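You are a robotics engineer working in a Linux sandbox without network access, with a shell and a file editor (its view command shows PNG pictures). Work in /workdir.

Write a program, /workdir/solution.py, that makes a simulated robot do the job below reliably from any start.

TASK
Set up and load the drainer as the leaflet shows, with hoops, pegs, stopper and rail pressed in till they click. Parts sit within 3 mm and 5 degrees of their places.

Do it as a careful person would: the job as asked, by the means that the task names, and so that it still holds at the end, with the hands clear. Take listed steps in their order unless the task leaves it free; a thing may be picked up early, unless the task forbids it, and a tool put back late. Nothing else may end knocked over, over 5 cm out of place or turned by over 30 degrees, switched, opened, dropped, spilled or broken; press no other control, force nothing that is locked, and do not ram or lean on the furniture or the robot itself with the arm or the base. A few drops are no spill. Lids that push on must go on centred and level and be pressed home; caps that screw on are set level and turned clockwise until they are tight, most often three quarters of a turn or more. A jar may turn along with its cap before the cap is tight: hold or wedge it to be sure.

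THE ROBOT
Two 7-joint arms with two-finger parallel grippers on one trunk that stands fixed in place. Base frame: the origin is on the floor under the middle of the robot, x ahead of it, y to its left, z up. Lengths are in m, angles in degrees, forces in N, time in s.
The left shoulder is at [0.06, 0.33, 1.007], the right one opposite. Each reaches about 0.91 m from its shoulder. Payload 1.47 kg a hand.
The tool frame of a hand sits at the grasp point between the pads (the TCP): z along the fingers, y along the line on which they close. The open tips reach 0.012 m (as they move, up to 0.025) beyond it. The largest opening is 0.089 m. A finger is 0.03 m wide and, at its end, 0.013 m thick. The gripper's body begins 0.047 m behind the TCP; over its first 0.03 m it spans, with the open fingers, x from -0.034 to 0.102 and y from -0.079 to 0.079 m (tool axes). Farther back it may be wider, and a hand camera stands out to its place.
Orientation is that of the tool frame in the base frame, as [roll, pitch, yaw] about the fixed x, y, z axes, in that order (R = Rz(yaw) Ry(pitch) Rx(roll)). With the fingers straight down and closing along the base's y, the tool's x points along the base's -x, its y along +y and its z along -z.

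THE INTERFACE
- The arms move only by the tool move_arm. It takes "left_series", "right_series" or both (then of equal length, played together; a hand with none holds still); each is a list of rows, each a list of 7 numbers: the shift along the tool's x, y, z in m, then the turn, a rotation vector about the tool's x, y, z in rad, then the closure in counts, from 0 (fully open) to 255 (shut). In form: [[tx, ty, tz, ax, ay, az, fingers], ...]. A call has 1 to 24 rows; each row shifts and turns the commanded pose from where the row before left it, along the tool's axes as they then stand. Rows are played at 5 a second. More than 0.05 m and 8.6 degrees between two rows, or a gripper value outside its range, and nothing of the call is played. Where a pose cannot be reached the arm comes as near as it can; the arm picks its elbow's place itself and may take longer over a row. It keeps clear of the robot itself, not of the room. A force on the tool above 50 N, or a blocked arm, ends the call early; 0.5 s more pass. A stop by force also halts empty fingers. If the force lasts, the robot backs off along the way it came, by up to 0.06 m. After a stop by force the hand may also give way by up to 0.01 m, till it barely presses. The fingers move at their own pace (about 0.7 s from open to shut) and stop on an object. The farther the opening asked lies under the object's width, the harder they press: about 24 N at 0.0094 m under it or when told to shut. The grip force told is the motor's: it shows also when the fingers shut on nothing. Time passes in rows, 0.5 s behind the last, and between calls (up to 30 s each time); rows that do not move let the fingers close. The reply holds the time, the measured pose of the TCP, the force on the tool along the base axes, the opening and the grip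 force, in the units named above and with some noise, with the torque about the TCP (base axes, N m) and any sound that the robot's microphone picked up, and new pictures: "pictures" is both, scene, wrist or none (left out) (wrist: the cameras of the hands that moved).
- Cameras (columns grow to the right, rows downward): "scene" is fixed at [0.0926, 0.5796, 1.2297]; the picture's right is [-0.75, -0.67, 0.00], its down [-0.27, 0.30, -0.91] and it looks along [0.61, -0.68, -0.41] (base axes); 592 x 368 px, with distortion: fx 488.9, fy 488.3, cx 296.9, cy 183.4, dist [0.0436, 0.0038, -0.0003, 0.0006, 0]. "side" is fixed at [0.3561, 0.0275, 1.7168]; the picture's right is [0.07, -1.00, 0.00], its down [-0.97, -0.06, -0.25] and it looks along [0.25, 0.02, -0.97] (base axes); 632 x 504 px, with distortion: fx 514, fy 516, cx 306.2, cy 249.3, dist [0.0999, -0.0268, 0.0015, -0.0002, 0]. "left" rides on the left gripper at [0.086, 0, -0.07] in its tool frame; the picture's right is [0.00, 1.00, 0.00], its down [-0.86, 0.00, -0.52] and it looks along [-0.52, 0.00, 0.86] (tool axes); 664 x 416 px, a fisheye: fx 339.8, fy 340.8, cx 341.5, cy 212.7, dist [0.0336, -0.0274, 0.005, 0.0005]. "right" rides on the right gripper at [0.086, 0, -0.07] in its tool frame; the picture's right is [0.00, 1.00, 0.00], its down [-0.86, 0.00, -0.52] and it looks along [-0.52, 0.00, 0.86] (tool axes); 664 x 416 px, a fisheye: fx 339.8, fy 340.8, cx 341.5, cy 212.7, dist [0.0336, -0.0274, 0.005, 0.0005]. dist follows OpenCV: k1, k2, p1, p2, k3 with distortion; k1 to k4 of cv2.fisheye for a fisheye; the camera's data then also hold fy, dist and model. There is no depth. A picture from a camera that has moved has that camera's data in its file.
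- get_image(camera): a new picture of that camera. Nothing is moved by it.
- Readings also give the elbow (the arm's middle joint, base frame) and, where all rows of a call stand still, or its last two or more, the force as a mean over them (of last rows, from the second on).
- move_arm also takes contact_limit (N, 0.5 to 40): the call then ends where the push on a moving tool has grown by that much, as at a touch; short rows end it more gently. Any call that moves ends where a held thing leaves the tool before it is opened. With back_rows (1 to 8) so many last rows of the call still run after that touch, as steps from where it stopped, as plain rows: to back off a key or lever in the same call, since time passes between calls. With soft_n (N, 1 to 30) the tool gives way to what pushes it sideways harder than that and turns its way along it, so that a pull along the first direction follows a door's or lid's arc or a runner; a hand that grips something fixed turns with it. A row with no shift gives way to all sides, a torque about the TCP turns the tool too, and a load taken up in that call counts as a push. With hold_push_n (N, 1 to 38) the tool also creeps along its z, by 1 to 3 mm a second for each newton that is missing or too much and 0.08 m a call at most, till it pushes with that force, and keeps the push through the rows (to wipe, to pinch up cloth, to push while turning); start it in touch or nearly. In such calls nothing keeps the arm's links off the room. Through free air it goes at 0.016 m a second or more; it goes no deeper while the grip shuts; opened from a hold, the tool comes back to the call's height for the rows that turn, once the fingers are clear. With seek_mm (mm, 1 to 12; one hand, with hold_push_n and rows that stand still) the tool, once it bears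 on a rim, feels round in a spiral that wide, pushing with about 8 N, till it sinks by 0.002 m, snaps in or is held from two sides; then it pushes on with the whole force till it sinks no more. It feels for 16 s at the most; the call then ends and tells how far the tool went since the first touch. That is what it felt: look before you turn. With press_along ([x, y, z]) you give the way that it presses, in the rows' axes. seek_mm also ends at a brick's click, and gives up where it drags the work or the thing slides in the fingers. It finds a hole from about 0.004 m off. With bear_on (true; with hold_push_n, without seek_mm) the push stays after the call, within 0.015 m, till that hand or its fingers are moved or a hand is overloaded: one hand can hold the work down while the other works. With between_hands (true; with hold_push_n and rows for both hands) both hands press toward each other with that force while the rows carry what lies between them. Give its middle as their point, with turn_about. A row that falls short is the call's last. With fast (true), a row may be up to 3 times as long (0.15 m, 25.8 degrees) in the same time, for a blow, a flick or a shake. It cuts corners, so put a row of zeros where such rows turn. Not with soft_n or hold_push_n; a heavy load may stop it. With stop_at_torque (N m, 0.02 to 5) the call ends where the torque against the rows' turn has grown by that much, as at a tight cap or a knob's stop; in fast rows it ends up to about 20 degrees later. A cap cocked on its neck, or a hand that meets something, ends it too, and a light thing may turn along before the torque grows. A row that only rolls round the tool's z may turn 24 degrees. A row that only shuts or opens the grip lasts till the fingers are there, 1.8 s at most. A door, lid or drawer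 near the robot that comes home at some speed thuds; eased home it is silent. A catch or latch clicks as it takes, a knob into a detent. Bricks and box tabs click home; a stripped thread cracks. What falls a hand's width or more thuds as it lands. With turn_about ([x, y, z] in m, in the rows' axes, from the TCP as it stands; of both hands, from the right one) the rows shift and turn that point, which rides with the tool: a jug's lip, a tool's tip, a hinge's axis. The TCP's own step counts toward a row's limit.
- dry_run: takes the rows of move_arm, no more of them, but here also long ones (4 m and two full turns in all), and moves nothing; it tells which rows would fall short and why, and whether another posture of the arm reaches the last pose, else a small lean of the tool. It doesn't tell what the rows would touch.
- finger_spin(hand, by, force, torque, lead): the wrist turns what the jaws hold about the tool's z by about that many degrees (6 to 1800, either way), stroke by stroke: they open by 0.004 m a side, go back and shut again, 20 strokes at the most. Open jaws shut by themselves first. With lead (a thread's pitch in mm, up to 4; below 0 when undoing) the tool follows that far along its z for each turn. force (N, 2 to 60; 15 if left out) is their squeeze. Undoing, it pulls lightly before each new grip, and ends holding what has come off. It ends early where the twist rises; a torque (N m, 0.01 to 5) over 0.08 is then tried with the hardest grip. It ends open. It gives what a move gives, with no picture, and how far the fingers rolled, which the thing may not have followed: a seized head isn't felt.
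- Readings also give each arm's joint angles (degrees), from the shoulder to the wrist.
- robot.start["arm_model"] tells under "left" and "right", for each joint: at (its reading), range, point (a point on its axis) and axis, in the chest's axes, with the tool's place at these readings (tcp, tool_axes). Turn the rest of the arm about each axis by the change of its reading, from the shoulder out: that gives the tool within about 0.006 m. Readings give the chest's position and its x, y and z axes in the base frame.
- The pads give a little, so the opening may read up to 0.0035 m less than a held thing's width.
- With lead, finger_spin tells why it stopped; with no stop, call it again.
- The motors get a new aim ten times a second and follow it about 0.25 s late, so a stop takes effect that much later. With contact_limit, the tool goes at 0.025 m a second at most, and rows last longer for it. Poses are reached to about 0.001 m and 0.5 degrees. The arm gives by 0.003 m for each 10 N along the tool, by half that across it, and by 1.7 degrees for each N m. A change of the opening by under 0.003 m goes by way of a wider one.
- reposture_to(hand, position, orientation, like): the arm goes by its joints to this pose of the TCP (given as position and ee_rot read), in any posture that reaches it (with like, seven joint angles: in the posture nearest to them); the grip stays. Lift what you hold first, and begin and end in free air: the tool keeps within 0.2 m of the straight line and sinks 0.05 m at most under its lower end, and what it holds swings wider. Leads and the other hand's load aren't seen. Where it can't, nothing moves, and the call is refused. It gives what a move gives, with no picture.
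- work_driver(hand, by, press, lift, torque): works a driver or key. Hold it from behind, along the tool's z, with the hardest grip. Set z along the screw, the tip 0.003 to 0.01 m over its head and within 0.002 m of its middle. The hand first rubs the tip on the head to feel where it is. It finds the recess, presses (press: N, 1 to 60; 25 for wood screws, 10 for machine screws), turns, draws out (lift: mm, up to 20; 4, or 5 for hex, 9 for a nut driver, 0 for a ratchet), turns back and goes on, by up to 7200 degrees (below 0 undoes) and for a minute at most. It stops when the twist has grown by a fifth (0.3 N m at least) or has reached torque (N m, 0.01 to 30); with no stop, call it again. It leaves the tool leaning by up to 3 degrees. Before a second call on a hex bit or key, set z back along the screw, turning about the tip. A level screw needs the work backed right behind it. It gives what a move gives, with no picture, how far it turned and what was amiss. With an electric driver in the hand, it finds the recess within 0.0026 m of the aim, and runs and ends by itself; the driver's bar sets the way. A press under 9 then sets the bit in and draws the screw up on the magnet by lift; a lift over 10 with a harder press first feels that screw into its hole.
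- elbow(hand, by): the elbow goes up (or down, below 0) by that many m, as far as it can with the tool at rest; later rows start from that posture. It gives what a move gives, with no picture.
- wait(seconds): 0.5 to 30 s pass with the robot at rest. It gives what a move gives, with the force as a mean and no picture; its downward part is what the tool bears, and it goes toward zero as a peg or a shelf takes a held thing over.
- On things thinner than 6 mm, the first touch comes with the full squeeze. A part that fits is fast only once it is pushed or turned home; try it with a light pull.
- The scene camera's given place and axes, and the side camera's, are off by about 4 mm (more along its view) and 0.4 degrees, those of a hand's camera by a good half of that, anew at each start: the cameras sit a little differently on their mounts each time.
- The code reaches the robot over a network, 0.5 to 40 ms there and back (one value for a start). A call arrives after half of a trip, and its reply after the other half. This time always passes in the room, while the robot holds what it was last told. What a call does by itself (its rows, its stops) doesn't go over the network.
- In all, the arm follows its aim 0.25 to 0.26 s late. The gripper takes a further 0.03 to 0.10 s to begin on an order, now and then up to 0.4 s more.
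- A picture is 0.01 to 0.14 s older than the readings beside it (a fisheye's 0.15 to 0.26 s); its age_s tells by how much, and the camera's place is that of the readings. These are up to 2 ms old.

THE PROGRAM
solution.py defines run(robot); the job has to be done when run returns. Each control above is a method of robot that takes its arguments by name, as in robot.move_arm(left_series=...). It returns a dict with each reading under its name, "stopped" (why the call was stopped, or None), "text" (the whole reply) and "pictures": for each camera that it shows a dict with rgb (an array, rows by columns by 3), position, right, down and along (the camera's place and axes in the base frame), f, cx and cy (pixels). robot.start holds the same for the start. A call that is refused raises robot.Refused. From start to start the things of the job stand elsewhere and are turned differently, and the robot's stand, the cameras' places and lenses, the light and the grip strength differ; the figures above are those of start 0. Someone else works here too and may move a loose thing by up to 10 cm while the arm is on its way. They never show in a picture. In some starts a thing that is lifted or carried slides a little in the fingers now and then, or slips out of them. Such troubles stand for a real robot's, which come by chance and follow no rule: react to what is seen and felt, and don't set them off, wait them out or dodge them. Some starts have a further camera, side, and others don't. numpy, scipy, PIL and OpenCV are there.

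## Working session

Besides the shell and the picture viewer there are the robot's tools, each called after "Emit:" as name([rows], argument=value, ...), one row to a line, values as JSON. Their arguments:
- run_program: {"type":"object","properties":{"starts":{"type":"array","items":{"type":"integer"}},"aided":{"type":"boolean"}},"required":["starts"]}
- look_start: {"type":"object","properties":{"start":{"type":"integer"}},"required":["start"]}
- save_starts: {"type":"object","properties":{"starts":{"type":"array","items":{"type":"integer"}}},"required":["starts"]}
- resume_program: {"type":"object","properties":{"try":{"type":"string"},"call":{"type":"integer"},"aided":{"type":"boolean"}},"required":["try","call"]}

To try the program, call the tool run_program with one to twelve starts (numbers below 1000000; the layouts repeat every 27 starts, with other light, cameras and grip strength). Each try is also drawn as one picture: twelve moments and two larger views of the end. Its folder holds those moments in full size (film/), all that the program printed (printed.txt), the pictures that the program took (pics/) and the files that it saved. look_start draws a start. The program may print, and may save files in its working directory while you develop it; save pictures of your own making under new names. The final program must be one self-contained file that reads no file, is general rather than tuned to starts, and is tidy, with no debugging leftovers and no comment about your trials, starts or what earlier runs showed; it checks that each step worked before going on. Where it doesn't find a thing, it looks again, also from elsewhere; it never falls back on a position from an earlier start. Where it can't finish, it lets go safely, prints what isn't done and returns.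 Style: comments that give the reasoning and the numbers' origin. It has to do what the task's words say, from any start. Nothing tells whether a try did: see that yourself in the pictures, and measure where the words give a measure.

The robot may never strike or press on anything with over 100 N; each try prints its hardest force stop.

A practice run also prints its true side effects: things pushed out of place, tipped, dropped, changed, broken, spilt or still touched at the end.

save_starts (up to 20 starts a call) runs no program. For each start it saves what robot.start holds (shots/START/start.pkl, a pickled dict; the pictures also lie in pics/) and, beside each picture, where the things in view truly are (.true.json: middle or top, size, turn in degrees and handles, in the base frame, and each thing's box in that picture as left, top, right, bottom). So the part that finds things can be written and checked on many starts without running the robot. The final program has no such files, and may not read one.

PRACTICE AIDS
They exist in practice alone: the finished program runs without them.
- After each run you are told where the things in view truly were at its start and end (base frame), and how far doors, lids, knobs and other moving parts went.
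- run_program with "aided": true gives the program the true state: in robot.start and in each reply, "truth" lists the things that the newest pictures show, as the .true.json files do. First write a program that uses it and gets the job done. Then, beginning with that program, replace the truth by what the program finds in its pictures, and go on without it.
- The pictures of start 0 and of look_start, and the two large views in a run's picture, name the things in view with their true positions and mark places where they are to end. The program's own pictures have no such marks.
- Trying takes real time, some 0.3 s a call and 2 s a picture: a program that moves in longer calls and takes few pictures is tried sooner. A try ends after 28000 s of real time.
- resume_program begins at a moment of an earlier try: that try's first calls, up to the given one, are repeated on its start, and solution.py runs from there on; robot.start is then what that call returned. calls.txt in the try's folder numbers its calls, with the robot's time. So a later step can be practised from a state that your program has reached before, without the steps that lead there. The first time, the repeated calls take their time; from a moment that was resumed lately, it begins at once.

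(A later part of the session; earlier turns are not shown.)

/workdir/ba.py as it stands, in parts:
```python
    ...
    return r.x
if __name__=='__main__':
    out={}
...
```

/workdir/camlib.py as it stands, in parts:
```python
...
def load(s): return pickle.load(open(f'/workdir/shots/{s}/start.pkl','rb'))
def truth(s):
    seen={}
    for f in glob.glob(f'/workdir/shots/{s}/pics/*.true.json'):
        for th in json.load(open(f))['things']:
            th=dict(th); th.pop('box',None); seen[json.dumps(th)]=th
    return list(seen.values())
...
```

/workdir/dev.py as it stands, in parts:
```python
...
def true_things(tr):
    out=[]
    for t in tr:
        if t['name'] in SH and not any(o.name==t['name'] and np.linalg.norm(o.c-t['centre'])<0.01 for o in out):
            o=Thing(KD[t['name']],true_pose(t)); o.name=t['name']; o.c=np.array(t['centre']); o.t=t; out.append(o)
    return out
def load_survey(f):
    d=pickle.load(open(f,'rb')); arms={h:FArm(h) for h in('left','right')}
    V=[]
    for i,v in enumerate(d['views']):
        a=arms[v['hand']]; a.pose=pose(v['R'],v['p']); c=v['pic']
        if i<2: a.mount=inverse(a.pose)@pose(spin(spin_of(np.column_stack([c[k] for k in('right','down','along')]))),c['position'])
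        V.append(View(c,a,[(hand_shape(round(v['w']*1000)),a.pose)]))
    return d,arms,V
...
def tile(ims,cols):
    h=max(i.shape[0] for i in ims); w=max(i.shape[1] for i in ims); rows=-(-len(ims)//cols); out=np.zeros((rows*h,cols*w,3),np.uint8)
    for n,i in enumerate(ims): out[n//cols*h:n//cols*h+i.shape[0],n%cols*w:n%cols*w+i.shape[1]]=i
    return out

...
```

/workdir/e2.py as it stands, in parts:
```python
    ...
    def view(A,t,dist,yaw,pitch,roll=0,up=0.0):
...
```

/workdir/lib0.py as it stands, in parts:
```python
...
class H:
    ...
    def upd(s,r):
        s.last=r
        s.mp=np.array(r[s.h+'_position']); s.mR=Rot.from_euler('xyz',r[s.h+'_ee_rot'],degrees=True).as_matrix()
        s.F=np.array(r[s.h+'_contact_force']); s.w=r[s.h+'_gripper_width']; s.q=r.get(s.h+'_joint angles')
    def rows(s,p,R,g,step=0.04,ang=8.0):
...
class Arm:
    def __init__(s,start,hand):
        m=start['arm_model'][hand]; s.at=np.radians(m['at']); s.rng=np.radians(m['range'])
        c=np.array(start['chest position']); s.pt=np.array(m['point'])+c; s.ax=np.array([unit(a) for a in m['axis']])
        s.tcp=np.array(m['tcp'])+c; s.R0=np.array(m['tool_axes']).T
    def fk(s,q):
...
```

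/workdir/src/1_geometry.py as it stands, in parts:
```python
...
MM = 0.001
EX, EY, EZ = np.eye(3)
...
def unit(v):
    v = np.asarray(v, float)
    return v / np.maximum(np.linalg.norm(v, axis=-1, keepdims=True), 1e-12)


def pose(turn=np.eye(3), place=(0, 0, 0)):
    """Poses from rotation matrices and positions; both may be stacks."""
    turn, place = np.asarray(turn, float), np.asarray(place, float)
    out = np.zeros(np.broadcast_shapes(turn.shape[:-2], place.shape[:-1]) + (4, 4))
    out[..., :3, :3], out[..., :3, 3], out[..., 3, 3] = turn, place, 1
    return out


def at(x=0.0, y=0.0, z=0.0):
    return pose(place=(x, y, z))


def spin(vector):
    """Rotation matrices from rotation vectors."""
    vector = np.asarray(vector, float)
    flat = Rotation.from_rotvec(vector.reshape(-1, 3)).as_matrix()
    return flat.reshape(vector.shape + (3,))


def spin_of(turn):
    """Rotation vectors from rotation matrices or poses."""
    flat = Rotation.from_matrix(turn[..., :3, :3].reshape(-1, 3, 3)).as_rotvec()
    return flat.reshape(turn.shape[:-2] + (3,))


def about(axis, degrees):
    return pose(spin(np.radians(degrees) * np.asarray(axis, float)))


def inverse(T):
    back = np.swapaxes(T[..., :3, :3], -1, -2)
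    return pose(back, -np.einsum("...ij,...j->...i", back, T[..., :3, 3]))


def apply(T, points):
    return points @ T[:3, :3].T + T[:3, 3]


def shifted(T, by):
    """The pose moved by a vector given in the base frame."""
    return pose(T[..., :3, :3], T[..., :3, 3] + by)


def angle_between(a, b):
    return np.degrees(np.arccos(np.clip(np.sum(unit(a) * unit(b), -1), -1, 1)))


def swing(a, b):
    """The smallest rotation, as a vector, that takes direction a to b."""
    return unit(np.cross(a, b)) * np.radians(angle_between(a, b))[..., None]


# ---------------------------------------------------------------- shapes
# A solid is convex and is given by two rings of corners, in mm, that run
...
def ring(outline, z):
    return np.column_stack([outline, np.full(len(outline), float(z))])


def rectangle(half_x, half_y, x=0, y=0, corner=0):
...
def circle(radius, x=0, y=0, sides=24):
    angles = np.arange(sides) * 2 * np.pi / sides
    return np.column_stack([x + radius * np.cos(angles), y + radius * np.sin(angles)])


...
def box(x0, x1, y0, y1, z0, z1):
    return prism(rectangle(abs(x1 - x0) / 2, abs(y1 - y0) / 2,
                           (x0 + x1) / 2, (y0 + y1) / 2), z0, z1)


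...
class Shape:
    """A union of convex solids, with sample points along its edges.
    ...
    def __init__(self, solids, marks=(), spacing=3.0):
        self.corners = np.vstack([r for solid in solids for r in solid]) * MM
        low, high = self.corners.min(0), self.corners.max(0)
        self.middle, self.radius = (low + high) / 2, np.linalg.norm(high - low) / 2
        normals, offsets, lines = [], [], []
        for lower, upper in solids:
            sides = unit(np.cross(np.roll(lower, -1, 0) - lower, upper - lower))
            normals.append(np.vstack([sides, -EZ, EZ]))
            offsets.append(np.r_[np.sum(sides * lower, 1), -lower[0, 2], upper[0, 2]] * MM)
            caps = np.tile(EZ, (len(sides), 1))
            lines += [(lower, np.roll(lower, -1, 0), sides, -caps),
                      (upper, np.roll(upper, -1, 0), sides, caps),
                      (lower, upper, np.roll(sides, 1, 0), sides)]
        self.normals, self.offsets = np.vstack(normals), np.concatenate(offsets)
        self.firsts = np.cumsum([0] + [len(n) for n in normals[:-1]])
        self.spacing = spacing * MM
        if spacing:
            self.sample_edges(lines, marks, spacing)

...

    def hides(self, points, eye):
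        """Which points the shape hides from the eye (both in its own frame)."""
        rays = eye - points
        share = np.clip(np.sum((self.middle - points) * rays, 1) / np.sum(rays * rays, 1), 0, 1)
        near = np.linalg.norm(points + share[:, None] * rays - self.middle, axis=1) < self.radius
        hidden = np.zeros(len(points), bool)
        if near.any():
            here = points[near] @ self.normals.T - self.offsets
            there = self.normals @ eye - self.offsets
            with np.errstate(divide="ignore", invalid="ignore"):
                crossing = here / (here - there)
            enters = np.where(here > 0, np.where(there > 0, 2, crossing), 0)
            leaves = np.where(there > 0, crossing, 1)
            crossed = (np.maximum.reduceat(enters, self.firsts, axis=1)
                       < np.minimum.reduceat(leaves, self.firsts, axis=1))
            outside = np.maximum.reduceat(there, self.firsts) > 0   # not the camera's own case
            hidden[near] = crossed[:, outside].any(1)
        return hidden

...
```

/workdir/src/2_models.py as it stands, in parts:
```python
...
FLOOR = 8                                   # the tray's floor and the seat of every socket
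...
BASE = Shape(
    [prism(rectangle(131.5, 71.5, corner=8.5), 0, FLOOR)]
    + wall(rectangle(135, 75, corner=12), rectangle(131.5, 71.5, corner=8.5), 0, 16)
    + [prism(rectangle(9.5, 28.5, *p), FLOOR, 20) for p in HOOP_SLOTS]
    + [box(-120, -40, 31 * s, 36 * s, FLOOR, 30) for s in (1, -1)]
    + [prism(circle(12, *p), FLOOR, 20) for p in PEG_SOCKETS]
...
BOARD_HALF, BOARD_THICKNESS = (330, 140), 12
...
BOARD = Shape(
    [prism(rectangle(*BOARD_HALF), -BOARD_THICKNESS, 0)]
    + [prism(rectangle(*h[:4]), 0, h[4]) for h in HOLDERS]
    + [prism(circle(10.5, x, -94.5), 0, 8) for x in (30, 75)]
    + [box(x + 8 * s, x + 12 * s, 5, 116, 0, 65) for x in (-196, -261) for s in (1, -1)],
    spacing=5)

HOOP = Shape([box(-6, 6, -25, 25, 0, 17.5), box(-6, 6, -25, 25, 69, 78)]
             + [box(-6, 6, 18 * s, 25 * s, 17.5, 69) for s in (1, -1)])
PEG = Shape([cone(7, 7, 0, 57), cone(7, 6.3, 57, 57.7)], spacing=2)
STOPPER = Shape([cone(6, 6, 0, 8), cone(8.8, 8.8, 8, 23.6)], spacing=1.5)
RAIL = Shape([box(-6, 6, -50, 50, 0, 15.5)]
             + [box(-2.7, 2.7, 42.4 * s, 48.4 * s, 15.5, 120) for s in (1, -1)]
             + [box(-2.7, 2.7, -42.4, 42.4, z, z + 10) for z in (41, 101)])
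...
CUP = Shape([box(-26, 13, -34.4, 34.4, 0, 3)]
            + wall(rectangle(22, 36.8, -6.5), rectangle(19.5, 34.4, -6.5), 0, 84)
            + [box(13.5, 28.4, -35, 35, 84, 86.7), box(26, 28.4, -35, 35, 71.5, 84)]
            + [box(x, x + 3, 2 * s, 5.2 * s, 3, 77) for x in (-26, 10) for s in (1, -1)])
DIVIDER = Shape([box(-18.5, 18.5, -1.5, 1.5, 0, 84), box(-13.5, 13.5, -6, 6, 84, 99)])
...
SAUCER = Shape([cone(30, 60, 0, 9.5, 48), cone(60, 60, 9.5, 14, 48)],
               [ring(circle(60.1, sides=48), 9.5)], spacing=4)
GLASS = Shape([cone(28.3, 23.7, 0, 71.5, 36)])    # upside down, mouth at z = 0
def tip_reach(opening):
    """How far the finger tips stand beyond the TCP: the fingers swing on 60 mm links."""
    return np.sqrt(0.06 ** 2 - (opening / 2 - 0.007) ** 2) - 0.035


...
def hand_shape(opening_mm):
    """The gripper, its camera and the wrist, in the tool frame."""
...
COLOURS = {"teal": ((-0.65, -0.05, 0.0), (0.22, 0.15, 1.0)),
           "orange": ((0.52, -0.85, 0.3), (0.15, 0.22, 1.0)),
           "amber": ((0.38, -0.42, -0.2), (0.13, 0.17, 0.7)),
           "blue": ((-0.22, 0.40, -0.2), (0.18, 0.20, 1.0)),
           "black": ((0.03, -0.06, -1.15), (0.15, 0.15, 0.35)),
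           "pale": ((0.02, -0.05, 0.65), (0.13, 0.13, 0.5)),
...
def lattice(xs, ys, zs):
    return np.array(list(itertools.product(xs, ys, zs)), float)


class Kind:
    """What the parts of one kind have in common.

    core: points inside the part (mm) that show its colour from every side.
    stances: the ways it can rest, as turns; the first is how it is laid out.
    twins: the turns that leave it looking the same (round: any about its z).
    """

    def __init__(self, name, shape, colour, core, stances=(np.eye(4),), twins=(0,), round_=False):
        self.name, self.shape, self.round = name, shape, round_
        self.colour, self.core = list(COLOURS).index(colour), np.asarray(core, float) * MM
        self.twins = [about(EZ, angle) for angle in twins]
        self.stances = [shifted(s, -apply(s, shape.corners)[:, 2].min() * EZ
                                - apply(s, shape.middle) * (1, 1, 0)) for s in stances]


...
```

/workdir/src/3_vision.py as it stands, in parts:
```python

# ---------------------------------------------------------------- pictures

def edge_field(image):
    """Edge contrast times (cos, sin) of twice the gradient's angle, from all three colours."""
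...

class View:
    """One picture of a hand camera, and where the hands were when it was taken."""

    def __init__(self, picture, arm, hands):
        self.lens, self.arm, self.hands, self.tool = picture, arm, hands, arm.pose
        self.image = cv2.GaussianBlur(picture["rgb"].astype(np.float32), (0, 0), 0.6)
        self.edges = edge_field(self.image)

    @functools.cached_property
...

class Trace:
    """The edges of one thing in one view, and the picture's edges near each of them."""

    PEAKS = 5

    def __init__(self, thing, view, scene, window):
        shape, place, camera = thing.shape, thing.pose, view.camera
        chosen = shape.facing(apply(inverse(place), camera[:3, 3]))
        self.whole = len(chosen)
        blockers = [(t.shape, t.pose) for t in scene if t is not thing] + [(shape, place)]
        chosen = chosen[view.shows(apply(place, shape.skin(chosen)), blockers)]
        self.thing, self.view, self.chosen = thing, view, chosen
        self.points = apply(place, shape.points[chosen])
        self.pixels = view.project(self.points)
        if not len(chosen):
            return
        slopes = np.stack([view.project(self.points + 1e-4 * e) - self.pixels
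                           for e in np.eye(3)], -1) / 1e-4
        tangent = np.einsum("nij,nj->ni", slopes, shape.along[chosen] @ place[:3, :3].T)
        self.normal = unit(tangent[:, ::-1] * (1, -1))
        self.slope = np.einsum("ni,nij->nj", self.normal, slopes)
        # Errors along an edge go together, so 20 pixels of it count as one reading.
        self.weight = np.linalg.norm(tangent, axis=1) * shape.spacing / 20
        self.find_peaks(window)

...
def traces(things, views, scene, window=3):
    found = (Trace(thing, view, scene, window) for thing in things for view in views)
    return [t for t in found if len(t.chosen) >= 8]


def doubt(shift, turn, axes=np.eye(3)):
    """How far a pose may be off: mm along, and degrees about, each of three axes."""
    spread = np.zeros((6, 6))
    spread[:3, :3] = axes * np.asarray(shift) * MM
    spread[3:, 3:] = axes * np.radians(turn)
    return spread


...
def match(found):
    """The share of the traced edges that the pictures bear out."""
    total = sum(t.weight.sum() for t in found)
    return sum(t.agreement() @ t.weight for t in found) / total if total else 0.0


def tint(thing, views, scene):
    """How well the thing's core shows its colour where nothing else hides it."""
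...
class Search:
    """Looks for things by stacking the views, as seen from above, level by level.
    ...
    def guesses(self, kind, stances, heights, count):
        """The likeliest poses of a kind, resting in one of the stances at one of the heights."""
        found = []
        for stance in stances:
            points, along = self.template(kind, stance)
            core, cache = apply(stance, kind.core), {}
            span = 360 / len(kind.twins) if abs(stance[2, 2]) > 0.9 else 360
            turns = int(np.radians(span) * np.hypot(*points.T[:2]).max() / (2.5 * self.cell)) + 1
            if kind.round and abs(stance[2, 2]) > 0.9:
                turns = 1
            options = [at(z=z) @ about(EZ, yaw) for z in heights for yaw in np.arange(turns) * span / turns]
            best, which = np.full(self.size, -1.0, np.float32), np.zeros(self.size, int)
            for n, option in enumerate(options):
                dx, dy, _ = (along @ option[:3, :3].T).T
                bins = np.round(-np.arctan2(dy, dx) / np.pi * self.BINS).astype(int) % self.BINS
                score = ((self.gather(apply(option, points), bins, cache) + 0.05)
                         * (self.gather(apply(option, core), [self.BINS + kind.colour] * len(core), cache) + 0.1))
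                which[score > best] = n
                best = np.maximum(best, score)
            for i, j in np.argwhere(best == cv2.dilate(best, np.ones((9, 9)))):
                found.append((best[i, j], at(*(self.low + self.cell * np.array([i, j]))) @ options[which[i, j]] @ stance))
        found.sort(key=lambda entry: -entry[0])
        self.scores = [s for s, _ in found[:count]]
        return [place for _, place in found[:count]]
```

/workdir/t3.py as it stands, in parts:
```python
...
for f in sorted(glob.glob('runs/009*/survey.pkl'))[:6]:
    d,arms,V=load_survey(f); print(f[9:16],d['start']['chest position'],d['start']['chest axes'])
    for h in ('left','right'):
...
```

View /workdir/v/clutter.png

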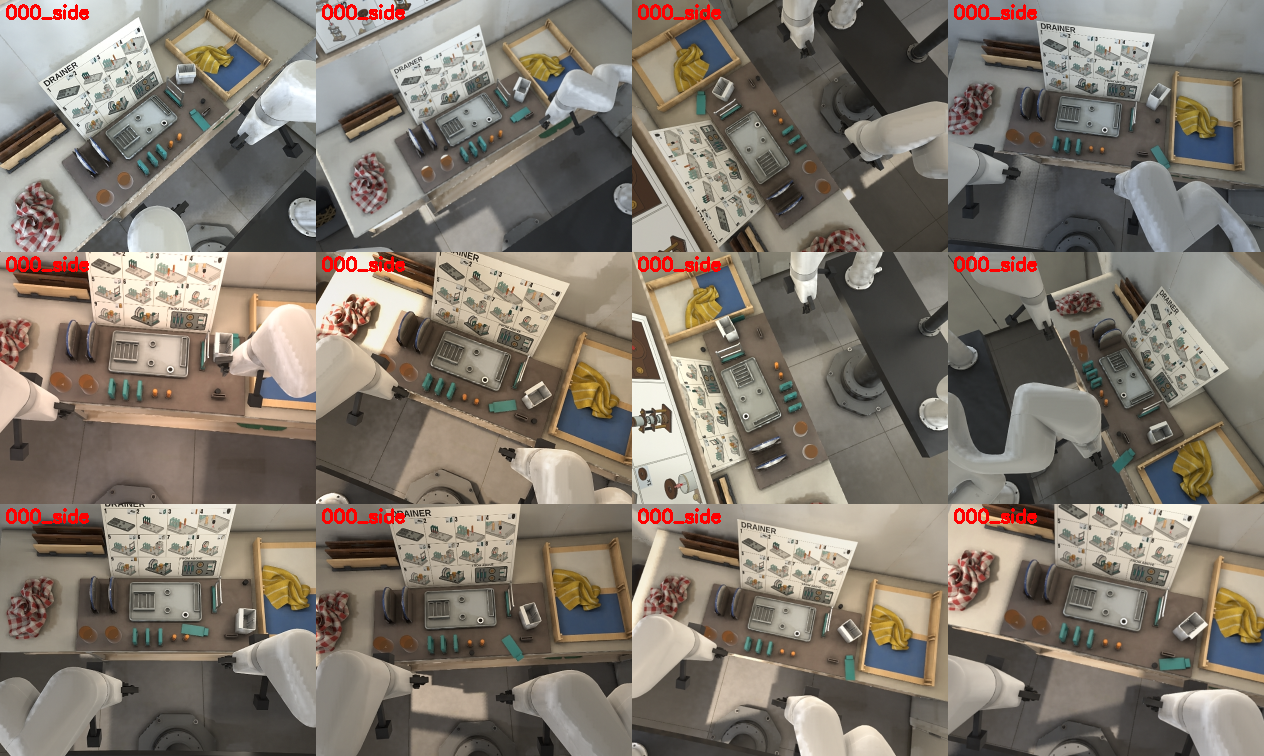

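```bash
cd /workdir && python3 - <<'E'
import re
p='src/1_geometry.py'; s=open(p).read()
s=s.replace('''        low, high = self.corners.min(0), self.corners.max(0)
        self.middle, self.radius = (low + high) / 2, np.linalg.norm(high - low) / 2
''','''        low, high = self.corners.min(0), self.corners.max(0)
        self.middle, self.half = (low + high) / 2, (high - low) / 2
        self.radius = np.linalg.norm(self.half)
''')
s=s.replace('''    def hides(self, points, eye):''','''    def nearest(self, points, far):
        """For each set of points, the least distance from the shape, up to `far`."""
        close = np.all(np.abs(points - self.middle) < self.half + far, -1)
        distances = np.full(close.shape, far)
        distances[close] = self.distance(points[close])
        return np.minimum(distances.min(-1), far)

    def hides(self, points, eye):''')
s=s.replace('''def apply(T, points):
    return points @ T[:3, :3].T + T[:3, 3]
''','''def apply(T, points):
    """The points moved by a pose; a stack of poses gives a set of points for each."""
    if T.ndim > 2:
        return np.atleast_2d(points) @ np.swapaxes(T[..., :3, :3], -1, -2) + T[..., None, :3, 3]
    return points @ T[:3, :3].T + T[:3, 3]
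''')
s=s.replace('''# ---------------------------------------------------------------- shapes''','''def apart(a, b):
    """The distance between two poses, and the angle between them in degrees."""
    return (np.linalg.norm(a[..., :3, 3] - b[..., :3, 3], axis=-1),
            np.degrees(np.linalg.norm(spin_of(inverse(a) @ b), axis=-1)))


def line(start, goal, step=0.04, turn=8.0):
    """Poses on the straight way after start, at most a step and a turn (degrees) apart."""
    distance, angle = apart(start, goal)
    count = int(max(distance / step, angle / turn)) + 1
    shares = np.arange(1, count + 1)[:, None] / count
    return pose(spin(shares * spin_of(goal @ inverse(start))) @ start[:3, :3],
                start[:3, 3] + shares * (goal - start)[:3, 3])


# ---------------------------------------------------------------- shapes''')
open(p,'w').write(s)

p='src/2_models.py'; s=open(p).read()
s=s.replace('''HOOP = Shape(''','''# What surrounds the board, in its frame: the table, the leaflet that leans back
# behind it, the crate at one end and the kitchen things at the other.
ROOM = Shape([box(-900, 900, -160, 450, -60, -BOARD_THICKNESS),
              (ring(rectangle(215, 103, 0, 247), -BOARD_THICKNESS), ring(rectangle(215, 10, 0, 340), 258)),
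              box(348, 750, -101, 290, -BOARD_THICKNESS, 40),
              box(-800, -345, -140, 170, -BOARD_THICKNESS, 60),
              box(-800, -215, 170, 350, -BOARD_THICKNESS, 200)], spacing=15)

HOOP = Shape(''')
a=s.index('class Kind:')
s=s[:a]+'''LEANS = sorted({s * a for s in (1, -1) for a in (0, 10, 20, 30, 45, 60, 70, 80, 90, 105, 120, 135, 150)})
ALL_ROUND = range(0, 180, 30)


def pinch(point, across, width, cost=0.0, toward=-EZ, leans=LEANS, turns=(0,)):
    """The grips that close on a point (mm) of a part, as (frame, width, cost).

    The hand may lean about the line on which it closes and have its camera on
    either side. It is best along `toward`, the way in which the part is pushed.
    """
    return [(about(EZ, turn) @ pose(np.column_stack([np.cross(y, toward), y, toward]), np.array(point) * MM)
             @ about(EY, lean), width * MM, cost + (lean / 75) ** 2)
            for y in (across, -across) for lean in leans for turn in turns]


class Kind:
    """What the parts of one kind have in common.

    core: points inside the part (mm) that show its colour from every side.
    stances: the ways it can rest, as turns; the first is how it is laid out.
    twins: the turns about its z that leave it the same (more than two: it is round).
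    """

    def __init__(self, name, shape, colour, core, stances=(np.eye(4),), twins=(0,), grips=()):
        self.name, self.shape, self.round = name, shape, len(twins) > 2
        self.colour, self.core = list(COLOURS).index(colour), np.asarray(core, float) * MM
        self.twins = np.array([about(EZ, angle) for angle in twins])
        self.stances = [shifted(s, -apply(s, shape.corners)[:, 2].min() * EZ
                                - apply(s, shape.middle) * (1, 1, 0)) for s in stances]
        self.frames, self.widths, self.costs = (np.array([g[i] for g in grips]) for i in range(3))


UPRIGHT, INVERTED, ROUND = np.eye(4), about(EX, 180), range(0, 360, 30)
TRAY = Kind("base", BASE, "pale", lattice((-25, 40, 95), (-20, 20, 55), (FLOOR,)))
PARTS_BOARD = Kind("board", BOARD, "brown", lattice((-300, -150, 150, 300), (-125, -40), (0,)))
SURROUNDINGS = Kind("room", ROOM, "pale", ())
HOOPS = Kind("hoop", HOOP, "teal",
             np.vstack([lattice((0,), (-21.5, 21.5), (12, 32, 52, 73)), lattice((0,), (-7, 7), (12, 73))]),
             (UPRIGHT, about(EY, 90), about(EX, 90)), (0, 180),
             pinch((0, 0, 72), EX, 12) + pinch((0, 0, 68), EY, 50, 0.5))
PEGS = Kind("peg", PEG, "orange", lattice((0,), (0,), (13, 23, 33, 43, 53)),
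            (UPRIGHT, about(EY, 90)), ROUND, pinch((0, 0, 48), EY, 14, turns=ALL_ROUND))
STOPPERS = Kind("stopper", STOPPER, "black", lattice((-4, 4), (-4, 4), (12, 20)),
                (UPRIGHT, about(EY, 90), INVERTED), ROUND, pinch((0, 0, 19), EY, 17.6, turns=ALL_ROUND))
RAILS = Kind("rail", RAIL, "teal", lattice((0,), (-44, -22, 0, 22, 44), (12,)),
             (UPRIGHT, about(EY, 91.5)), (0, 180),
             pinch((0, 0, 106), EX, 5.4) + pinch((0, 45.4, 78), EY, 6, 2) + pinch((0, -45.4, 78), EY, 6, 2))
CUPS = Kind("cup", CUP, "pale", lattice((-24, 11), (-32, 0, 32), (40, 80)),
            (UPRIGHT, about(EY, -90), about(EX, 90), about(EX, -90), about(EY, 80), INVERTED),
            grips=pinch((0, 0, 78), EX, 56.9) + pinch((-6.5, 0, 72), EY, 73.6, 0.3)
            + pinch((-6.5, 35.6, 76), EY, 2.4, 1.5) + pinch((-6.5, -35.6, 76), EY, 2.4, 1.5))
# Held by the very end of its head, the divider goes home with the pads still above the cup.
DIVIDERS = Kind("divider", DIVIDER, "teal",
                np.vstack([lattice((-13, 13), (0,), (6, 30, 54, 78)), lattice((-8, 8), (0,), (92,))]),
                (about(EX, 87), about(EY, 90)), (0, 180),
                pinch((0, 0, 100.5), EX, 27, leans=(-90, -80, 80, 90))
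                + pinch((0, 0, 92), EX, 27, 0.3) + pinch((0, 0, 92), EY, 12, 0.3)
                + pinch((0, 0, 62), EX, 37, 0.3) + pinch((8, 0, 62), EY, 3, 0.5) + pinch((-8, 0, 62), EY, 3, 0.5))
# A saucer lines up with the pads, so they must lie on its wall, which slopes by 18 degrees.
SAUCERS = Kind("saucer", SAUCER, "blue", ring(circle(60, sides=24), 12),
               (about(EY, 90), UPRIGHT, INVERTED), range(0, 360, 15),
               pinch((51, 0, 9), unit((-9.5, 0, 30)), 4.7, toward=unit((-30, 0, -9.5)),
                     leans=(0,), turns=range(0, 360, 15)))
GLASSES = Kind("glass", GLASS, "amber", lattice((-10, 10), (-10, 10), (30, 66)),
               (UPRIGHT, about(EY, 86.3), INVERTED), ROUND, pinch((0, 0, 58), EY, 50, turns=ALL_ROUND))


class Thing:
    """One thing in the room, as the program believes it to be."""

    def __init__(self, kind, place):
        self.kind, self.shape, self.pose = kind, kind.shape, place

    @property
    def middle(self):
        return apply(self.pose, self.shape.middle)

    def twin_of(self, goal):
        """Of the poses in which the thing looks as it would at the goal, the one nearest its own."""
        if self.kind.round:
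            return pose(spin(swing(self.pose[:3, 2], goal[:3, 2])) @ self.pose[:3, :3], goal[:3, 3])
        return min(goal @ self.kind.twins, key=lambda twin: apart(self.pose, twin)[1])

    def misfit(self, goal):
        """How far its middle is from where the goal has it, and by how many degrees it is turned."""
        centre = at(*self.shape.middle)
        return apart(self.pose @ centre, self.twin_of(goal) @ centre)


def gaps(shape, places, things, far):
    """For each of the poses, how near the shape comes to any of the things, up to `far`."""
    least = np.full(len(places), far)
    for thing in things:
        other, relative = thing.shape, inverse(thing.pose) @ places
        beyond = np.abs(apply(relative, shape.middle)[:, 0] - other.middle) - other.half
        close = np.linalg.norm(np.maximum(beyond, 0), axis=1) < shape.radius + far
        if close.any():
            least[close] = np.min([least[close], other.nearest(apply(relative[close], shape.corners), far),
                                   shape.nearest(apply(inverse(relative[close]), other.points), far)], 0)
    return least
'''
open(p,'w').write(s)

p='src/3_vision.py'; s=open(p).read()
a=s.index('class View:'); b=s.index('class Trace:')
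s=s[:a]+'''class Sight:
    """What the camera of an arm sees with the tool at a pose; hands are (shape, pose)."""

    def __init__(self, arm, tool, hands):
        self.arm, self.tool, self.hands = arm, tool, hands

    @property
    def camera(self):
        return self.tool @ self.arm.mount

    def project(self, points):
        """Pixels of points, by OpenCV's fisheye model."""
        lens, local = self.arm.lens, apply(inverse(self.camera), points)
        aside = np.hypot(local[..., 0], local[..., 1]) + 1e-9
        angle = np.arctan2(aside, local[..., 2])
        bent = angle * np.polyval([*lens["dist"][::-1], 1], angle ** 2)
        scale = (bent / aside)[..., None] * (lens["f"], lens["fy"])
        return local[..., :2] * scale + (lens["cx"], lens["cy"])

    def shows(self, points, blockers=()):
        """Which points lie in the picture and behind neither a hand nor a blocker."""
        camera, pixels = self.camera, self.project(points)
        height, width = self.arm.lens["rgb"].shape[:2]
        seen = np.all((pixels > 6) & (pixels < (width - 6, height - 6)), -1)
        seen &= angle_between(points - camera[:3, 3], camera[:3, 2]) < 58   # the corners are black
        for shape, place in [*self.hands, *blockers]:
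            back = inverse(place)
            seen[seen] = ~shape.hides(apply(back, points[seen]), apply(back, camera[:3, 3]))
        return seen


class View(Sight):
    """A picture that the camera of an arm has taken where it is now."""

    def __init__(self, rgb, arm, hands):
        super().__init__(arm, arm.pose, hands)
        self.image = cv2.GaussianBlur(rgb.astype(np.float32), (0, 0), 0.6)
        self.edges = edge_field(self.image)

    @functools.cached_property
    def tints(self):
        """How well each pixel fits each of the colours (0 to 255)."""
        red, green, blue = cv2.split(np.log(self.image + 4))
        measures = np.dstack([red - green, blue - green, green - np.median(green)])
        return np.dstack([255 * np.exp(-0.5 * np.sum(((measures - middle) / spread) ** 2, -1))
                          for middle, spread in np.float32(list(COLOURS.values()))]).astype(np.uint8)


'''+s[b:]
s=s.replace('''        self.whole = len(chosen)
''','')
s=s.replace('''        self.scores = [s for s, _ in found[:count]]
''','')
s=s.replace('''def doubt(shift, turn, axes=np.eye(3)):
    """How far a pose may be off: mm along, and degrees about, each of three axes."""
    spread = np.zeros((6, 6))
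    spread[:3, :3] = axes * np.asarray(shift) * MM
    spread[3:, 3:] = axes * np.radians(turn)
    return spread
''','''def doubt(shift, turn, axes=np.eye(3), lever=np.zeros(3)):
    """How far a pose may be off: mm along, and degrees about, each of three axes.

    lever leads from the point about which the thing turns to its middle.
    """
    spread = np.zeros((6, 6))
    spread[:3, :3] = axes * np.asarray(shift) * MM
    spread[3:, 3:] = axes * np.radians(turn)
    spread[:3, 3:] = np.cross(spread[3:, 3:].T, lever).T
    return spread
''')
open(p,'w').write(s)
E
cat > src/4_arm.py <<'E'


# ---------------------------------------------------------------- the arms

class Trouble(Exception):
    """A step went wrong in a way that a new look and a new try may mend."""


class Arm:
    """One arm: its readings, its kinematics and its moves."""

    # Elbow up, with the wrist bent down, to either side, or up.
    SEEDS = np.radians([(0, 15, 0, 100, q5, q6, 0) for q5, q6 in ((0, 50), (-80, 50), (80, 50), (0, -45))])
    # The arm as balls: from the elbow to the wrist, then wrist, body, camera and fingers.
    FOREARM = np.linspace(0, 1, 5)[:, None]
    HAND = np.array([(0, 0, -0.17), (0, 0.04, -0.08), (0, -0.04, -0.08), (0.08, 0, -0.085),
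                     (0, 0.03, -0.01), (0, -0.03, -0.01)])
    RADII = np.array([0.085, 0.075, 0.07, 0.07, 0.075, 0.06, 0.06, 0.06, 0.04, 0.045, 0.045])

    def __init__(self, robot, side):
        start, model = robot.start, robot.start["arm_model"][side]
        chest = pose(np.transpose(start["chest axes"]), start["chest position"])
        self.robot, self.side = robot, side
        self.pivots, self.axes = apply(chest, np.array(model["point"])), unit(model["axis"]) @ chest[:3, :3].T
        self.zero, self.limits = np.radians(model["at"]), np.radians(model["range"])
        self.tool = chest @ pose(spin(spin_of(np.transpose(model["tool_axes"]))), model["tcp"])
        self.load = self.hold = None        # the thing in the hand, and its pose in the tool frame
        self.closure, self.heard = 0, ""
        self.read(start)
        self.lens = start["pictures"][side]
        camera = np.column_stack([self.lens[axis] for axis in ("right", "down", "along")])
        self.mount = inverse(self.pose) @ pose(spin(spin_of(camera)), self.lens["position"])

    def read(self, reply):
        def reading(name):
            return np.array(reply[f"{self.side}_{name}"], float)

        self.pose = pose(Rotation.from_euler("xyz", reading("ee_rot"), degrees=True).as_matrix(), reading("position"))
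        self.joints, self.width = np.radians(reading("joint angles")), float(reading("gripper_width"))
        self.heard += " ".join(text for text in reply["text"].splitlines() if text.startswith("heard"))
        if self.load:
            self.load.pose = self.pose @ self.hold

    @property
    def shape(self):
        return hand_shape(round(self.width / MM))

    def forward(self, joints):
        """For a stack of postures: the tool's pose and each joint's pivot and axis."""
        turns = spin((joints - self.zero)[..., None] * self.axes)
        links = pose(turns, self.pivots - np.einsum("...ij,...j->...i", turns, self.pivots))
        for i in range(1, 7):
            links[..., i, :, :] = links[..., i - 1, :, :] @ links[..., i, :, :]
        pivots, axes = (np.einsum("...ij,...j->...i", links[..., :3, :3], v) for v in (self.pivots, self.axes))
        return links[..., 6, :, :] @ self.tool, pivots + links[..., :3, 3], axes

    def solve(self, goals, joints, rounds, ease=0.0):
        """Damped least squares, as the robot follows rows; ease draws the elbow upright.

        Gives the joints and whether they reach the goals. 0.3 m weighs turns against shifts.
        """
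        for _ in range(rounds):
            tools, pivots, axes = self.forward(joints)
            miss = np.concatenate([(goals - tools)[..., :3, 3], 0.3 * spin_of(goals @ inverse(tools))], -1)
            slopes = np.concatenate([np.cross(axes, tools[..., None, :3, 3] - pivots), 0.3 * axes], -1)
            drift = -ease * joints * (0, 0, 1, 0, 0.15, 0, 0)
            wanted = miss - np.einsum("...i,...ij->...j", drift, slopes)
            gram = np.swapaxes(slopes, -1, -2) @ slopes + 1e-4 * np.eye(6)
            change = drift + (slopes @ np.linalg.solve(gram, wanted[..., None]))[..., 0]
            joints = joints + change / np.maximum(1, np.abs(change).max(-1, keepdims=True) / 0.5)
        return joints, np.linalg.norm(miss, axis=-1) < 2 * MM

    def strain(self, joints):
        """What a posture costs: joints near their ends, the elbow swung out or nearly straight."""
        spare = np.degrees(np.minimum(joints - self.limits[:, 0], self.limits[:, 1] - joints))
        degrees = np.degrees(joints)
        cost = (2 * np.sum(np.maximum(1 - spare / 45, 0) ** 2, -1) + (degrees[..., 2] / 70) ** 2
                + (degrees[..., 4] / 150) ** 2 + np.maximum((70 - degrees[..., 3]) / 25, 0) ** 2)
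        # The arm is at full stretch with the elbow at 28 degrees.
        return np.where((spare.min(-1) > 6) & (degrees[..., 3] > 38), cost, np.inf)

    def postures(self, goals):
        """For each goal a posture from each seed, and its strain (infinite if out of reach)."""
        flat = goals.reshape(-1, 4, 4)
        joints = np.zeros((len(flat), len(self.SEEDS), 7))
        strain = np.full(joints.shape[:2], np.inf)
        # The wrist is 0.25 m behind the TCP and gets no farther than 0.74 m from the shoulder.
        within = np.linalg.norm(flat[:, :3, 3] - 0.25 * flat[:, :3, 2] - self.pivots[0], axis=1) < 0.74
        chosen = np.flatnonzero(within & (flat[:, 2, 2] < 0.1))
        if len(chosen):
            _, first, copies = np.unique(flat[chosen].reshape(-1, 16).round(2), axis=0,
                                         return_index=True, return_inverse=True)
            found, reached = self.solve(flat[chosen[first], None], np.tile(self.SEEDS, (len(first), 1, 1)), 22, 0.3)
            found = (found + np.pi) % (2 * np.pi) - np.pi
            joints[chosen] = found[copies.ravel()]
            strain[chosen] = np.where(reached, self.strain(found), np.inf)[copies.ravel()]
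        return joints.reshape(goals.shape[:-2] + joints.shape[1:]), strain.reshape(goals.shape[:-2] + (-1,))

    def follow(self, path, joints):
        """The postures that the arm will take along a path, or None if it cannot keep to it."""
        track = []
        for goal in path:
            joints, reached = self.solve(goal, joints, 4)
            # The robot slows down for a joint that has far to go; 25 degrees in a row is a wrist flip.
            if not reached or np.isinf(self.strain(joints)) or (track and np.abs(joints - track[-1]).max() > 0.44):
                return None
            track.append(joints)
        return np.array(track)

    def balls(self, joints):
        tools, pivots, _ = self.forward(np.atleast_2d(joints))
        forearm = pivots[:, None, 3] + self.FOREARM * (pivots[:, None, 4] - pivots[:, None, 3])
        return np.concatenate([forearm, apply(tools, self.HAND)], 1)

    def distance_to(self, other, joints):
        """How near this arm comes, in any of the postures, to the other arm and what they hold."""
        mine, theirs = self.balls(joints), other.balls(other.joints)[0]
        least = (np.linalg.norm(mine[:, :, None] - theirs, axis=-1) - self.RADII[:, None] - self.RADII).min()
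        if self.load:
            middles = apply(self.forward(np.atleast_2d(joints))[0] @ self.hold, self.load.shape.middle)
            least = min(least, (np.linalg.norm(middles - theirs, axis=-1) - self.RADII).min() - self.load.shape.radius)
        if other.load:
            least = min(least, (np.linalg.norm(mine - other.load.middle, axis=-1) - self.RADII).min()
                        - other.load.shape.radius)
        return least

    def command(self, rows, **options):
        """Play rows of six numbers; gives the reply."""
        rows = np.column_stack([rows, np.full(len(rows), self.closure)]).tolist()
        reply = self.robot.move_arm(**{self.side + "_series": rows}, **options)
        self.read(reply)
        if self.load and self.width < self.gripped - 2.5 * MM:
            raise Trouble(f"the {self.load.kind.name} has left the {self.side} hand")
        return reply

    def play(self, path, **options):
        """Move through the poses, a row for each; tells whether the arm was stopped on the way.

        The rows are reckoned from where the tool is measured to be, so what
        the arm has fallen short by is made up for in the next move.
        """
        steps = inverse(np.concatenate([[self.pose], path[:-1]])) @ path
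        rows = np.column_stack([steps[:, :3, 3], spin_of(steps)])
        return any(self.command(rows[i:i + 24], **options)["stopped"] for i in range(0, len(rows), 24))

    def move(self, path):
        """Follow a path through free air."""
        # Friction in the joints leaves the tool up to 3 mm short; more means that something is in the way.
        if self.play(path) or apart(self.pose, path[-1])[0] > 10 * MM:
            raise Trouble(f"the {self.side} arm did not get where it was sent")

    def feel(self, goal, force=4.0):
        """Move straight to a pose, slowly; tells whether a touch ended the move."""
        return self.play(line(self.pose, goal, 5 * MM, 2), contact_limit=force)

    def steady(self, goal, within):
        """Work the tool onto a pose against the joints' friction; tells whether it touched something."""
        for _ in range(6):
            distance, angle = apart(self.pose, goal)
            if distance < within and angle < 0.5:
                break
            # A full correction makes the arm hunt about the goal, so go only three quarters of the way.
            aim = pose(spin(0.75 * spin_of(goal @ inverse(self.pose))) @ self.pose[:3, :3],
                       0.75 * goal[:3, 3] + 0.25 * self.pose[:3, 3])
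            if self.feel(aim):
                return True
        return False

    def jaws(self, opening):
        """Set the opening; each count closes the fingers by 0.349 mm from 88.8 mm."""
        closure = int(np.clip(round((88.8 - opening / MM) / 0.349), 0, 255))
        if closure != self.closure:
            self.closure = closure
            self.command(np.zeros((2, 6)))

    def take(self, thing, hold):
        self.load, self.hold, self.gripped = thing, hold, self.width
        thing.pose = self.pose @ hold

    def let_go(self, opening):
        self.load = None
        self.jaws(opening)

    def reposture(self, goal, joints):
        orientation = Rotation.from_matrix(goal[:3, :3]).as_euler("xyz", degrees=True)
        try:
            self.read(self.robot.reposture_to(hand=self.side, position=goal[:3, 3].tolist(),
                                              orientation=orientation.tolist(), like=np.degrees(joints).tolist()))
        except self.robot.Refused as refusal:
            raise Trouble(f"the {self.side} arm cannot change its posture") from refusal
E
python3 - <<'E'
import sys; sys.path.insert(0,'/workdir')
from dev import *
class Rb: pass
r=Rb(); r.start=pickle.load(open('/workdir/shots/1/start.pkl','rb'))
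A=Arm(r,'left'); print(np.degrees(A.joints), apart(A.forward(A.joints)[0],A.pose))
np.set_printoptions(precision=2,suppress=True,linewidth=200)
DOWN=about(EX,180)
G=np.array([at(0.7,0.0,0.85)@about(EZ,yaw)@about(EY,-p)@DOWN for yaw,p in ((0,20),(0,0),(90,0),(0,80),(170,-20),(45,45),(0,90))])
t=time.time(); J,S=A.postures(G); print(time.time()-t)
for j,s in zip(J,S): print(np.degrees(j).round().astype(int).tolist(),s)
for k in (HOOPS,PEGS,SAUCERS,DIVIDERS): 
    t=time.time(); J,S=A.postures((at(0.7,0,0.76)@k.twins)[:,None]@k.frames); print(k.name,J.shape,np.isfinite(S).any(-1).mean(),time.time()-t)
E
```

```text
[  60.3  -19.1  -20.7  113.5   -6.7   84.5 -138.7] (np.float64(0.00037554342874324007), np.float64(0.035128343168086516))
0.03233742713928223
[[31, 45, -2, 78, -13, 41, 38], [30, 45, -1, 78, -14, 41, 39], [32, 45, -3, 78, -12, 41, 37], [30, 85, 50, 4, 118, -80, -143]] [0.01 0.01 0.01  inf]
[[27, 72, 0, 23, 0, 85, 27], [27, 72, 0, 23, 0, 85, 27], [27, 72, 0, 23, 0, 85, 27], [24, 83, 53, 12, 125, -93, -143]] [inf inf inf inf]
[[27, 72, 0, 23, 0, 85, 117], [27, 72, 0, 23, 0, 85, 117], [27, 72, 0, 23, 0, 85, 117], [22, 80, 51, 18, 126, -90, -54]] [inf inf inf inf]
[[53, 66, -14, 86, 57, -53, -16], [39, 43, -4, 100, -132, 50, 155], [88, 103, -77, 83, 134, -5, -31], [41, 66, 3, 84, 50, -61, -26]] [0.19 1.38 2.94 0.23]
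[[32, 44, -4, 80, -6, 38, -157], [27, 44, 2, 80, -12, 38, -153], [37, 44, -11, 80, 1, 37, -161], [9, 71, 65, 52, 104, -67, 49]] [0.72 0.54 0.97  inf]
[[43, 57, -6, 60, -44, 66, 104], [42, 57, -5, 60, -45, 66, 105], [45, 57, -10, 60, -41, 65, 103], [39, 86, 30, 12, 104, -87, -85]] [0.26 0.27 0.26  inf]
[[45, 74, -4, 78, 49, -67, -18], [42, 47, -5, 101, -136, 63, 161], [85, 115, -86, 74, 152, -13, -38], [40, 74, 4, 77, 44, -70, -23]] [0.39 1.82  inf 0.5 ]
hoop (2, 100, 4, 7) 0.32 0.08174681663513184
peg (12, 300, 4, 7) 0.25 0.19710254669189453
saucer (24, 48, 4, 7) 0.4166666666666667 0.06096959114074707
divider (2, 258, 4, 7) 0.3333333333333333 0.1736602783203125
```

```bash
cd /workdir && cat > src/5_moves.py <<'E'


# ---------------------------------------------------------------- planning and moving

DOWN = about(EX, 180)       # fingers down, camera on the far side
BACK_OFF, RISE = 0.025, 0.045   # the hand leaves a grip along its fingers, then upward
SPARE_TO_TAKE, SPARE_TO_LEAVE = (12 * MM, 7 * MM), 7 * MM    # opening beyond the part's width
# How far the finger tips reach past the gripped point, and what a shallow grip costs.
DEPTHS = [(12 * MM, 0), (9 * MM, 0.1), (6 * MM, 0.3), (4 * MM, 0.6), (2 * MM, 1.3)]


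def hover_over(tool):
    return shifted(tool @ at(z=-BACK_OFF), RISE * EZ)


def aimed(eyes, target, headings):
    """Camera poses at the eyes that look at the target; the picture's top points to the heading."""
    along = unit(np.asarray(target) - eyes)
    right = unit(np.cross(along, spin(np.radians(headings)[..., None] * EZ)[..., 0]))
    return pose(np.stack(np.broadcast_arrays(right, np.cross(along, right), along), -1), eyes)


def effort(a, b):
    """What it costs to go from one posture to another; a quarter turn of one joint costs 0.4."""
    return 0.16 * np.sum((a - b) ** 2, -1)


class Grip:
    """A planned way to hold a thing: hold is the thing's pose in the tool frame."""

    def __init__(self, arm, hold, width, spare, posture, cost):
        self.arm, self.hold, self.width, self.spare = arm, hold, width, spare
        self.posture, self.cost = posture, cost


class Mover:
    """Moves the two arms among the things that are known."""

    def __init__(self, robot):
        self.robot = robot
        self.arms = [Arm(robot, side) for side in ("left", "right")]
        self.things, self.room = [], []

    def other(self, arm):
        return self.arms[arm is self.arms[0]]

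    def obstacles(self, but=None):
        return [thing for thing in self.things + self.room if thing is not but]

    def route(self, arm, start, joints, goal, posture, hand, load=None, hold=None):
        """The lowest way up, across and down that is clear: its poses and postures, or None.

        On the way across the tool turns as it would if every joint went evenly
        to its new angle. That takes the way round that the joints' ranges allow.
        """
        step, turn, margin = (0.03, 6, 0.014) if load else (0.04, 7.5, 0.022)
        turns = arm.forward(np.linspace(joints, posture, 21))[0]
        count = int(max(np.linalg.norm((goal - start)[:2, 3]) / step, 20 * apart(turns[:-1], turns[1:])[1].max() / turn)) + 2
        level = pose(arm.forward(np.linspace(joints, posture, count))[0][:, :3, :3],
                     np.linspace(start[:3, 3], goal[:3, 3], count) * (1, 1, 0))
        level[0, :3, :3], level[-1, :3, :3] = start[:3, :3], goal[:3, :3]
        obstacles = self.obstacles(load)
        for lift in (0, 0.02, 0.045, 0.07, 0.10, 0.14, 0.18):
            across = shifted(level, (max(start[2, 3], goal[2, 3]) + lift) * EZ)
            if gaps(hand, across, obstacles, margin).min() < margin:
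                continue
            if load and gaps(load.shape, across @ hold, obstacles, margin).min() < margin:
                continue
            # The repeated poses at both corners keep the lagging arm from cutting them.
            path = np.concatenate([line(start, across[0], step, turn), across, across[-1:],
                                   line(across[-1], goal, step, turn)])
            track = arm.follow(path, joints)
            if track is None:
                return None
            forearm = arm.balls(track)[:, :len(arm.FOREARM)].reshape(-1, 3)
            if all(t.shape.nearest(apply(inverse(t.pose), forearm), 0.08) >= 0.08 for t in obstacles):
                return path, track
        return None

    def follow_route(self, arm, path, track):
        """Play a route, after sending the other arm away if it would come within 3 cm."""
        if arm.distance_to(self.other(arm), track) < 0.03:
            self.park(self.other(arm))
        arm.move(path)

    def rest_pose(self, arm):
        """Before its own shoulder, well above the table and out of the other arm's way."""
        return at(0.42, np.sign(arm.pivots[0, 1]) * 0.42, 1.05) @ about(EY, -15) @ DOWN

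    def park(self, arm):
        rest = self.rest_pose(arm)
        postures, strains = arm.postures(rest)
        way = self.route(arm, arm.pose, arm.joints, rest, postures[np.argmin(strains)], arm.shape)
        if way and arm.distance_to(self.other(arm), way[1]) > 0:
            arm.move(way[0])
        else:
            self.withdraw(arm)
            arm.reposture(rest, postures[np.argmin(strains)])

    def withdraw(self, arm):
        """Straight up and back to the arm's place of rest, without turning the tool."""
        raised = shifted(arm.pose, max(0.97 - arm.pose[2, 3], 0) * EZ)
        back = pose(arm.pose[:3, :3], self.rest_pose(arm)[:3, 3])
        arm.play(np.concatenate([line(arm.pose, raised), line(raised, back)]))

    def travel(self, arm, goal, posture):
        """Bring an empty hand to a pose, in about the given posture."""
        way = self.route(arm, arm.pose, arm.joints, goal, posture, arm.shape)
        if not way or np.degrees(np.abs(way[1][-1] - posture)).max() > 25:
            # Rows cannot set the elbow; that takes a move by the joints, away from the table.
            gate = pose(goal[:3, :3], self.rest_pose(arm)[:3, 3] + 0.1 * goal[:3, 2] * (1, 1, 0))
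            joints = posture
            for station in line(goal, gate):
                joints = arm.solve(station, joints, 4)[0]
            self.withdraw(arm)
            arm.reposture(gate, joints)
            way = self.route(arm, arm.pose, arm.joints, goal, posture, arm.shape)
            if not way:
                raise Trouble(f"the {arm.side} arm finds no way")
        self.follow_route(arm, *way)

    def clearance(self, tool, width, spare, thing):
        """How near the hand comes to other things at a grip: open on the way there, shut above it."""
        rises = np.array([0, 0.015, 0.035, 0.06, 0.09])[:, None] * EZ
        opened = np.concatenate([[tool, tool @ at(z=-BACK_OFF / 2)], shifted(tool @ at(z=-BACK_OFF), rises)])
        obstacles = self.obstacles(thing)
        return min(gaps(hand_shape(round((width + spare) / MM)), opened, obstacles, 8 * MM).min(),
                   gaps(hand_shape(round(width / MM)), shifted(tool, rises), obstacles, 8 * MM).min())

    def plan(self, thing, goals, lift, extra=0.0):
        """The best grip with which one arm can carry a thing to one of the goals, or None.

        lift is the offset from a goal at which the carrying ends; extra is a
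        cost for each goal. Reach is worked out for all grips at once, the slower
        collision checks only for those that may still beat the best so far.
        """
        kind, options = thing.kind, []
        nominal = kind.frames @ at(z=-0.015)
        for arm in self.arms:
            first, before = arm.postures(thing.pose @ nominal)
            last, after = arm.postures(goals[:, None] @ nominal)
            costs = before[:, :, None] + after[:, :, None] + effort(first[:, :, None], last[:, :, None])
            costs = costs.reshape(*costs.shape[:2], -1)
            least = costs.min(-1) + kind.costs + np.reshape(extra, (-1, 1))
            for k, g in np.argwhere(np.isfinite(least)):
                i, j = divmod(np.argmin(costs[k, g]), len(arm.SEEDS))
                options.append((least[k, g], arm, goals[k], g, first[g, i], last[k, g, j]))
        known = {}

        def squeeze(tool, width, spare):
            """What it costs to bring the hand that close to things; under 1 mm is too close."""
            key = (tool.round(4) + 0.0).tobytes(), width, spare
            if key not in known:
                gap = self.clearance(tool, width, spare, thing)
                known[key] = 1.5 * (1 - gap / (8 * MM)) ** 2 if gap > 1 * MM else np.inf
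            return known[key]

        best, failures = None, 0
        for cost, arm, goal, g, first, last in sorted(options, key=lambda option: option[0]):
            bound, choice, width = best.cost - 0.05 if best else np.inf, None, kind.widths[g]
            if cost >= bound or failures > 25:
                break
            for (depth, shallow), (narrow, spare) in itertools.product(DEPTHS, enumerate(SPARE_TO_TAKE)):
                hold = at(z=tip_reach(width) - depth) @ inverse(kind.frames[g])
                total = cost + shallow + 0.4 * narrow
                if total < bound:
                    total += squeeze(thing.pose @ inverse(hold), width, spare)
                if total < bound:
                    total += squeeze(goal @ inverse(hold), width, SPARE_TO_LEAVE)
                if total < bound and all(hand_shape(round((width + s) / MM)).nearest(apply(hold, kind.shape.points), 2 * MM)
                                         >= 2 * MM for s in (spare, SPARE_TO_LEAVE)):
                    bound, choice = total, Grip(arm, hold, width, spare, None, total)
            if choice:
                tool = thing.pose @ inverse(choice.hold)
                first = arm.solve(tool, first, 6)[0]
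                approach = arm.follow(line(tool, hover_over(tool)), first)
                if approach is not None and self.carriage(arm, tool, first, thing, choice.hold, width, goal, last, lift):
                    choice.posture, best = approach[-1], choice
                else:
                    failures += 1
        return best

    def carriage(self, arm, tool, joints, thing, hold, width, goal, posture, lift):
        """The route of a held thing to its place above the goal, if the arm can also finish from there."""
        final = goal @ inverse(hold)
        above = shifted(final, lift)
        way = self.route(arm, tool, joints, above, arm.solve(above, posture, 8)[0],
                         hand_shape(round(width / MM)), thing, hold)
        if way and arm.follow(np.concatenate([line(above, final), line(final, hover_over(final))]), way[1][-1]) is not None:
            return way
        return None

    def carry(self, arm, goals, lift):
        """Carry what the arm holds to above the easiest of the goals; gives that goal."""
        finals = goals @ inverse(arm.hold)
        postures, strains = arm.postures(finals)
        costs = strains + effort(postures, arm.joints)
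        ways = []
        for k in np.argsort(costs.min(1)):
            if np.isinf(costs[k].min()) or (ways and costs[k].min() > min(w[0] for w in ways)):
                break
            gap = self.clearance(finals[k], arm.width, SPARE_TO_LEAVE, arm.load)
            way = gap > 0 and self.carriage(arm, arm.pose, arm.joints, arm.load, arm.hold, arm.width,
                                            goals[k], postures[k, np.argmin(costs[k])], lift)
            if way:
                ways.append((costs[k].min() + 1.5 * (1 - gap / (8 * MM)) ** 2, k, way))
        if not ways:
            raise Trouble(f"there is no way to carry the {arm.load.kind.name}")
        _, k, way = min(ways)
        self.follow_route(arm, *way)
        return goals[k]

    def hands(self):
        return [(arm.shape, arm.pose) for arm in self.arms]

    def vantage(self, arm, points, but, others):
        """The best pose from which an arm's camera sees the points: (cost, tool, posture).

        It should differ in direction from the other cameras' (a list of
        places), since one view says little about distance along its own line.
        """
        target = points.mean(0)
        ways = [(about(EZ, heading) @ about(EY, slope))[:3, 2]
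                for heading in range(0, 360, 30) for slope in (15, 35, 55)]
        eyes = target + np.concatenate([np.array(ways) * distance for distance in (0.24, 0.32)])
        tools = aimed(eyes[:, None], target, np.arange(0, 360, 30)).reshape(-1, 4, 4) @ inverse(arm.mount)
        tools = tools[tools[:, 2, 2] < -0.45]
        postures, strains = arm.postures(tools)
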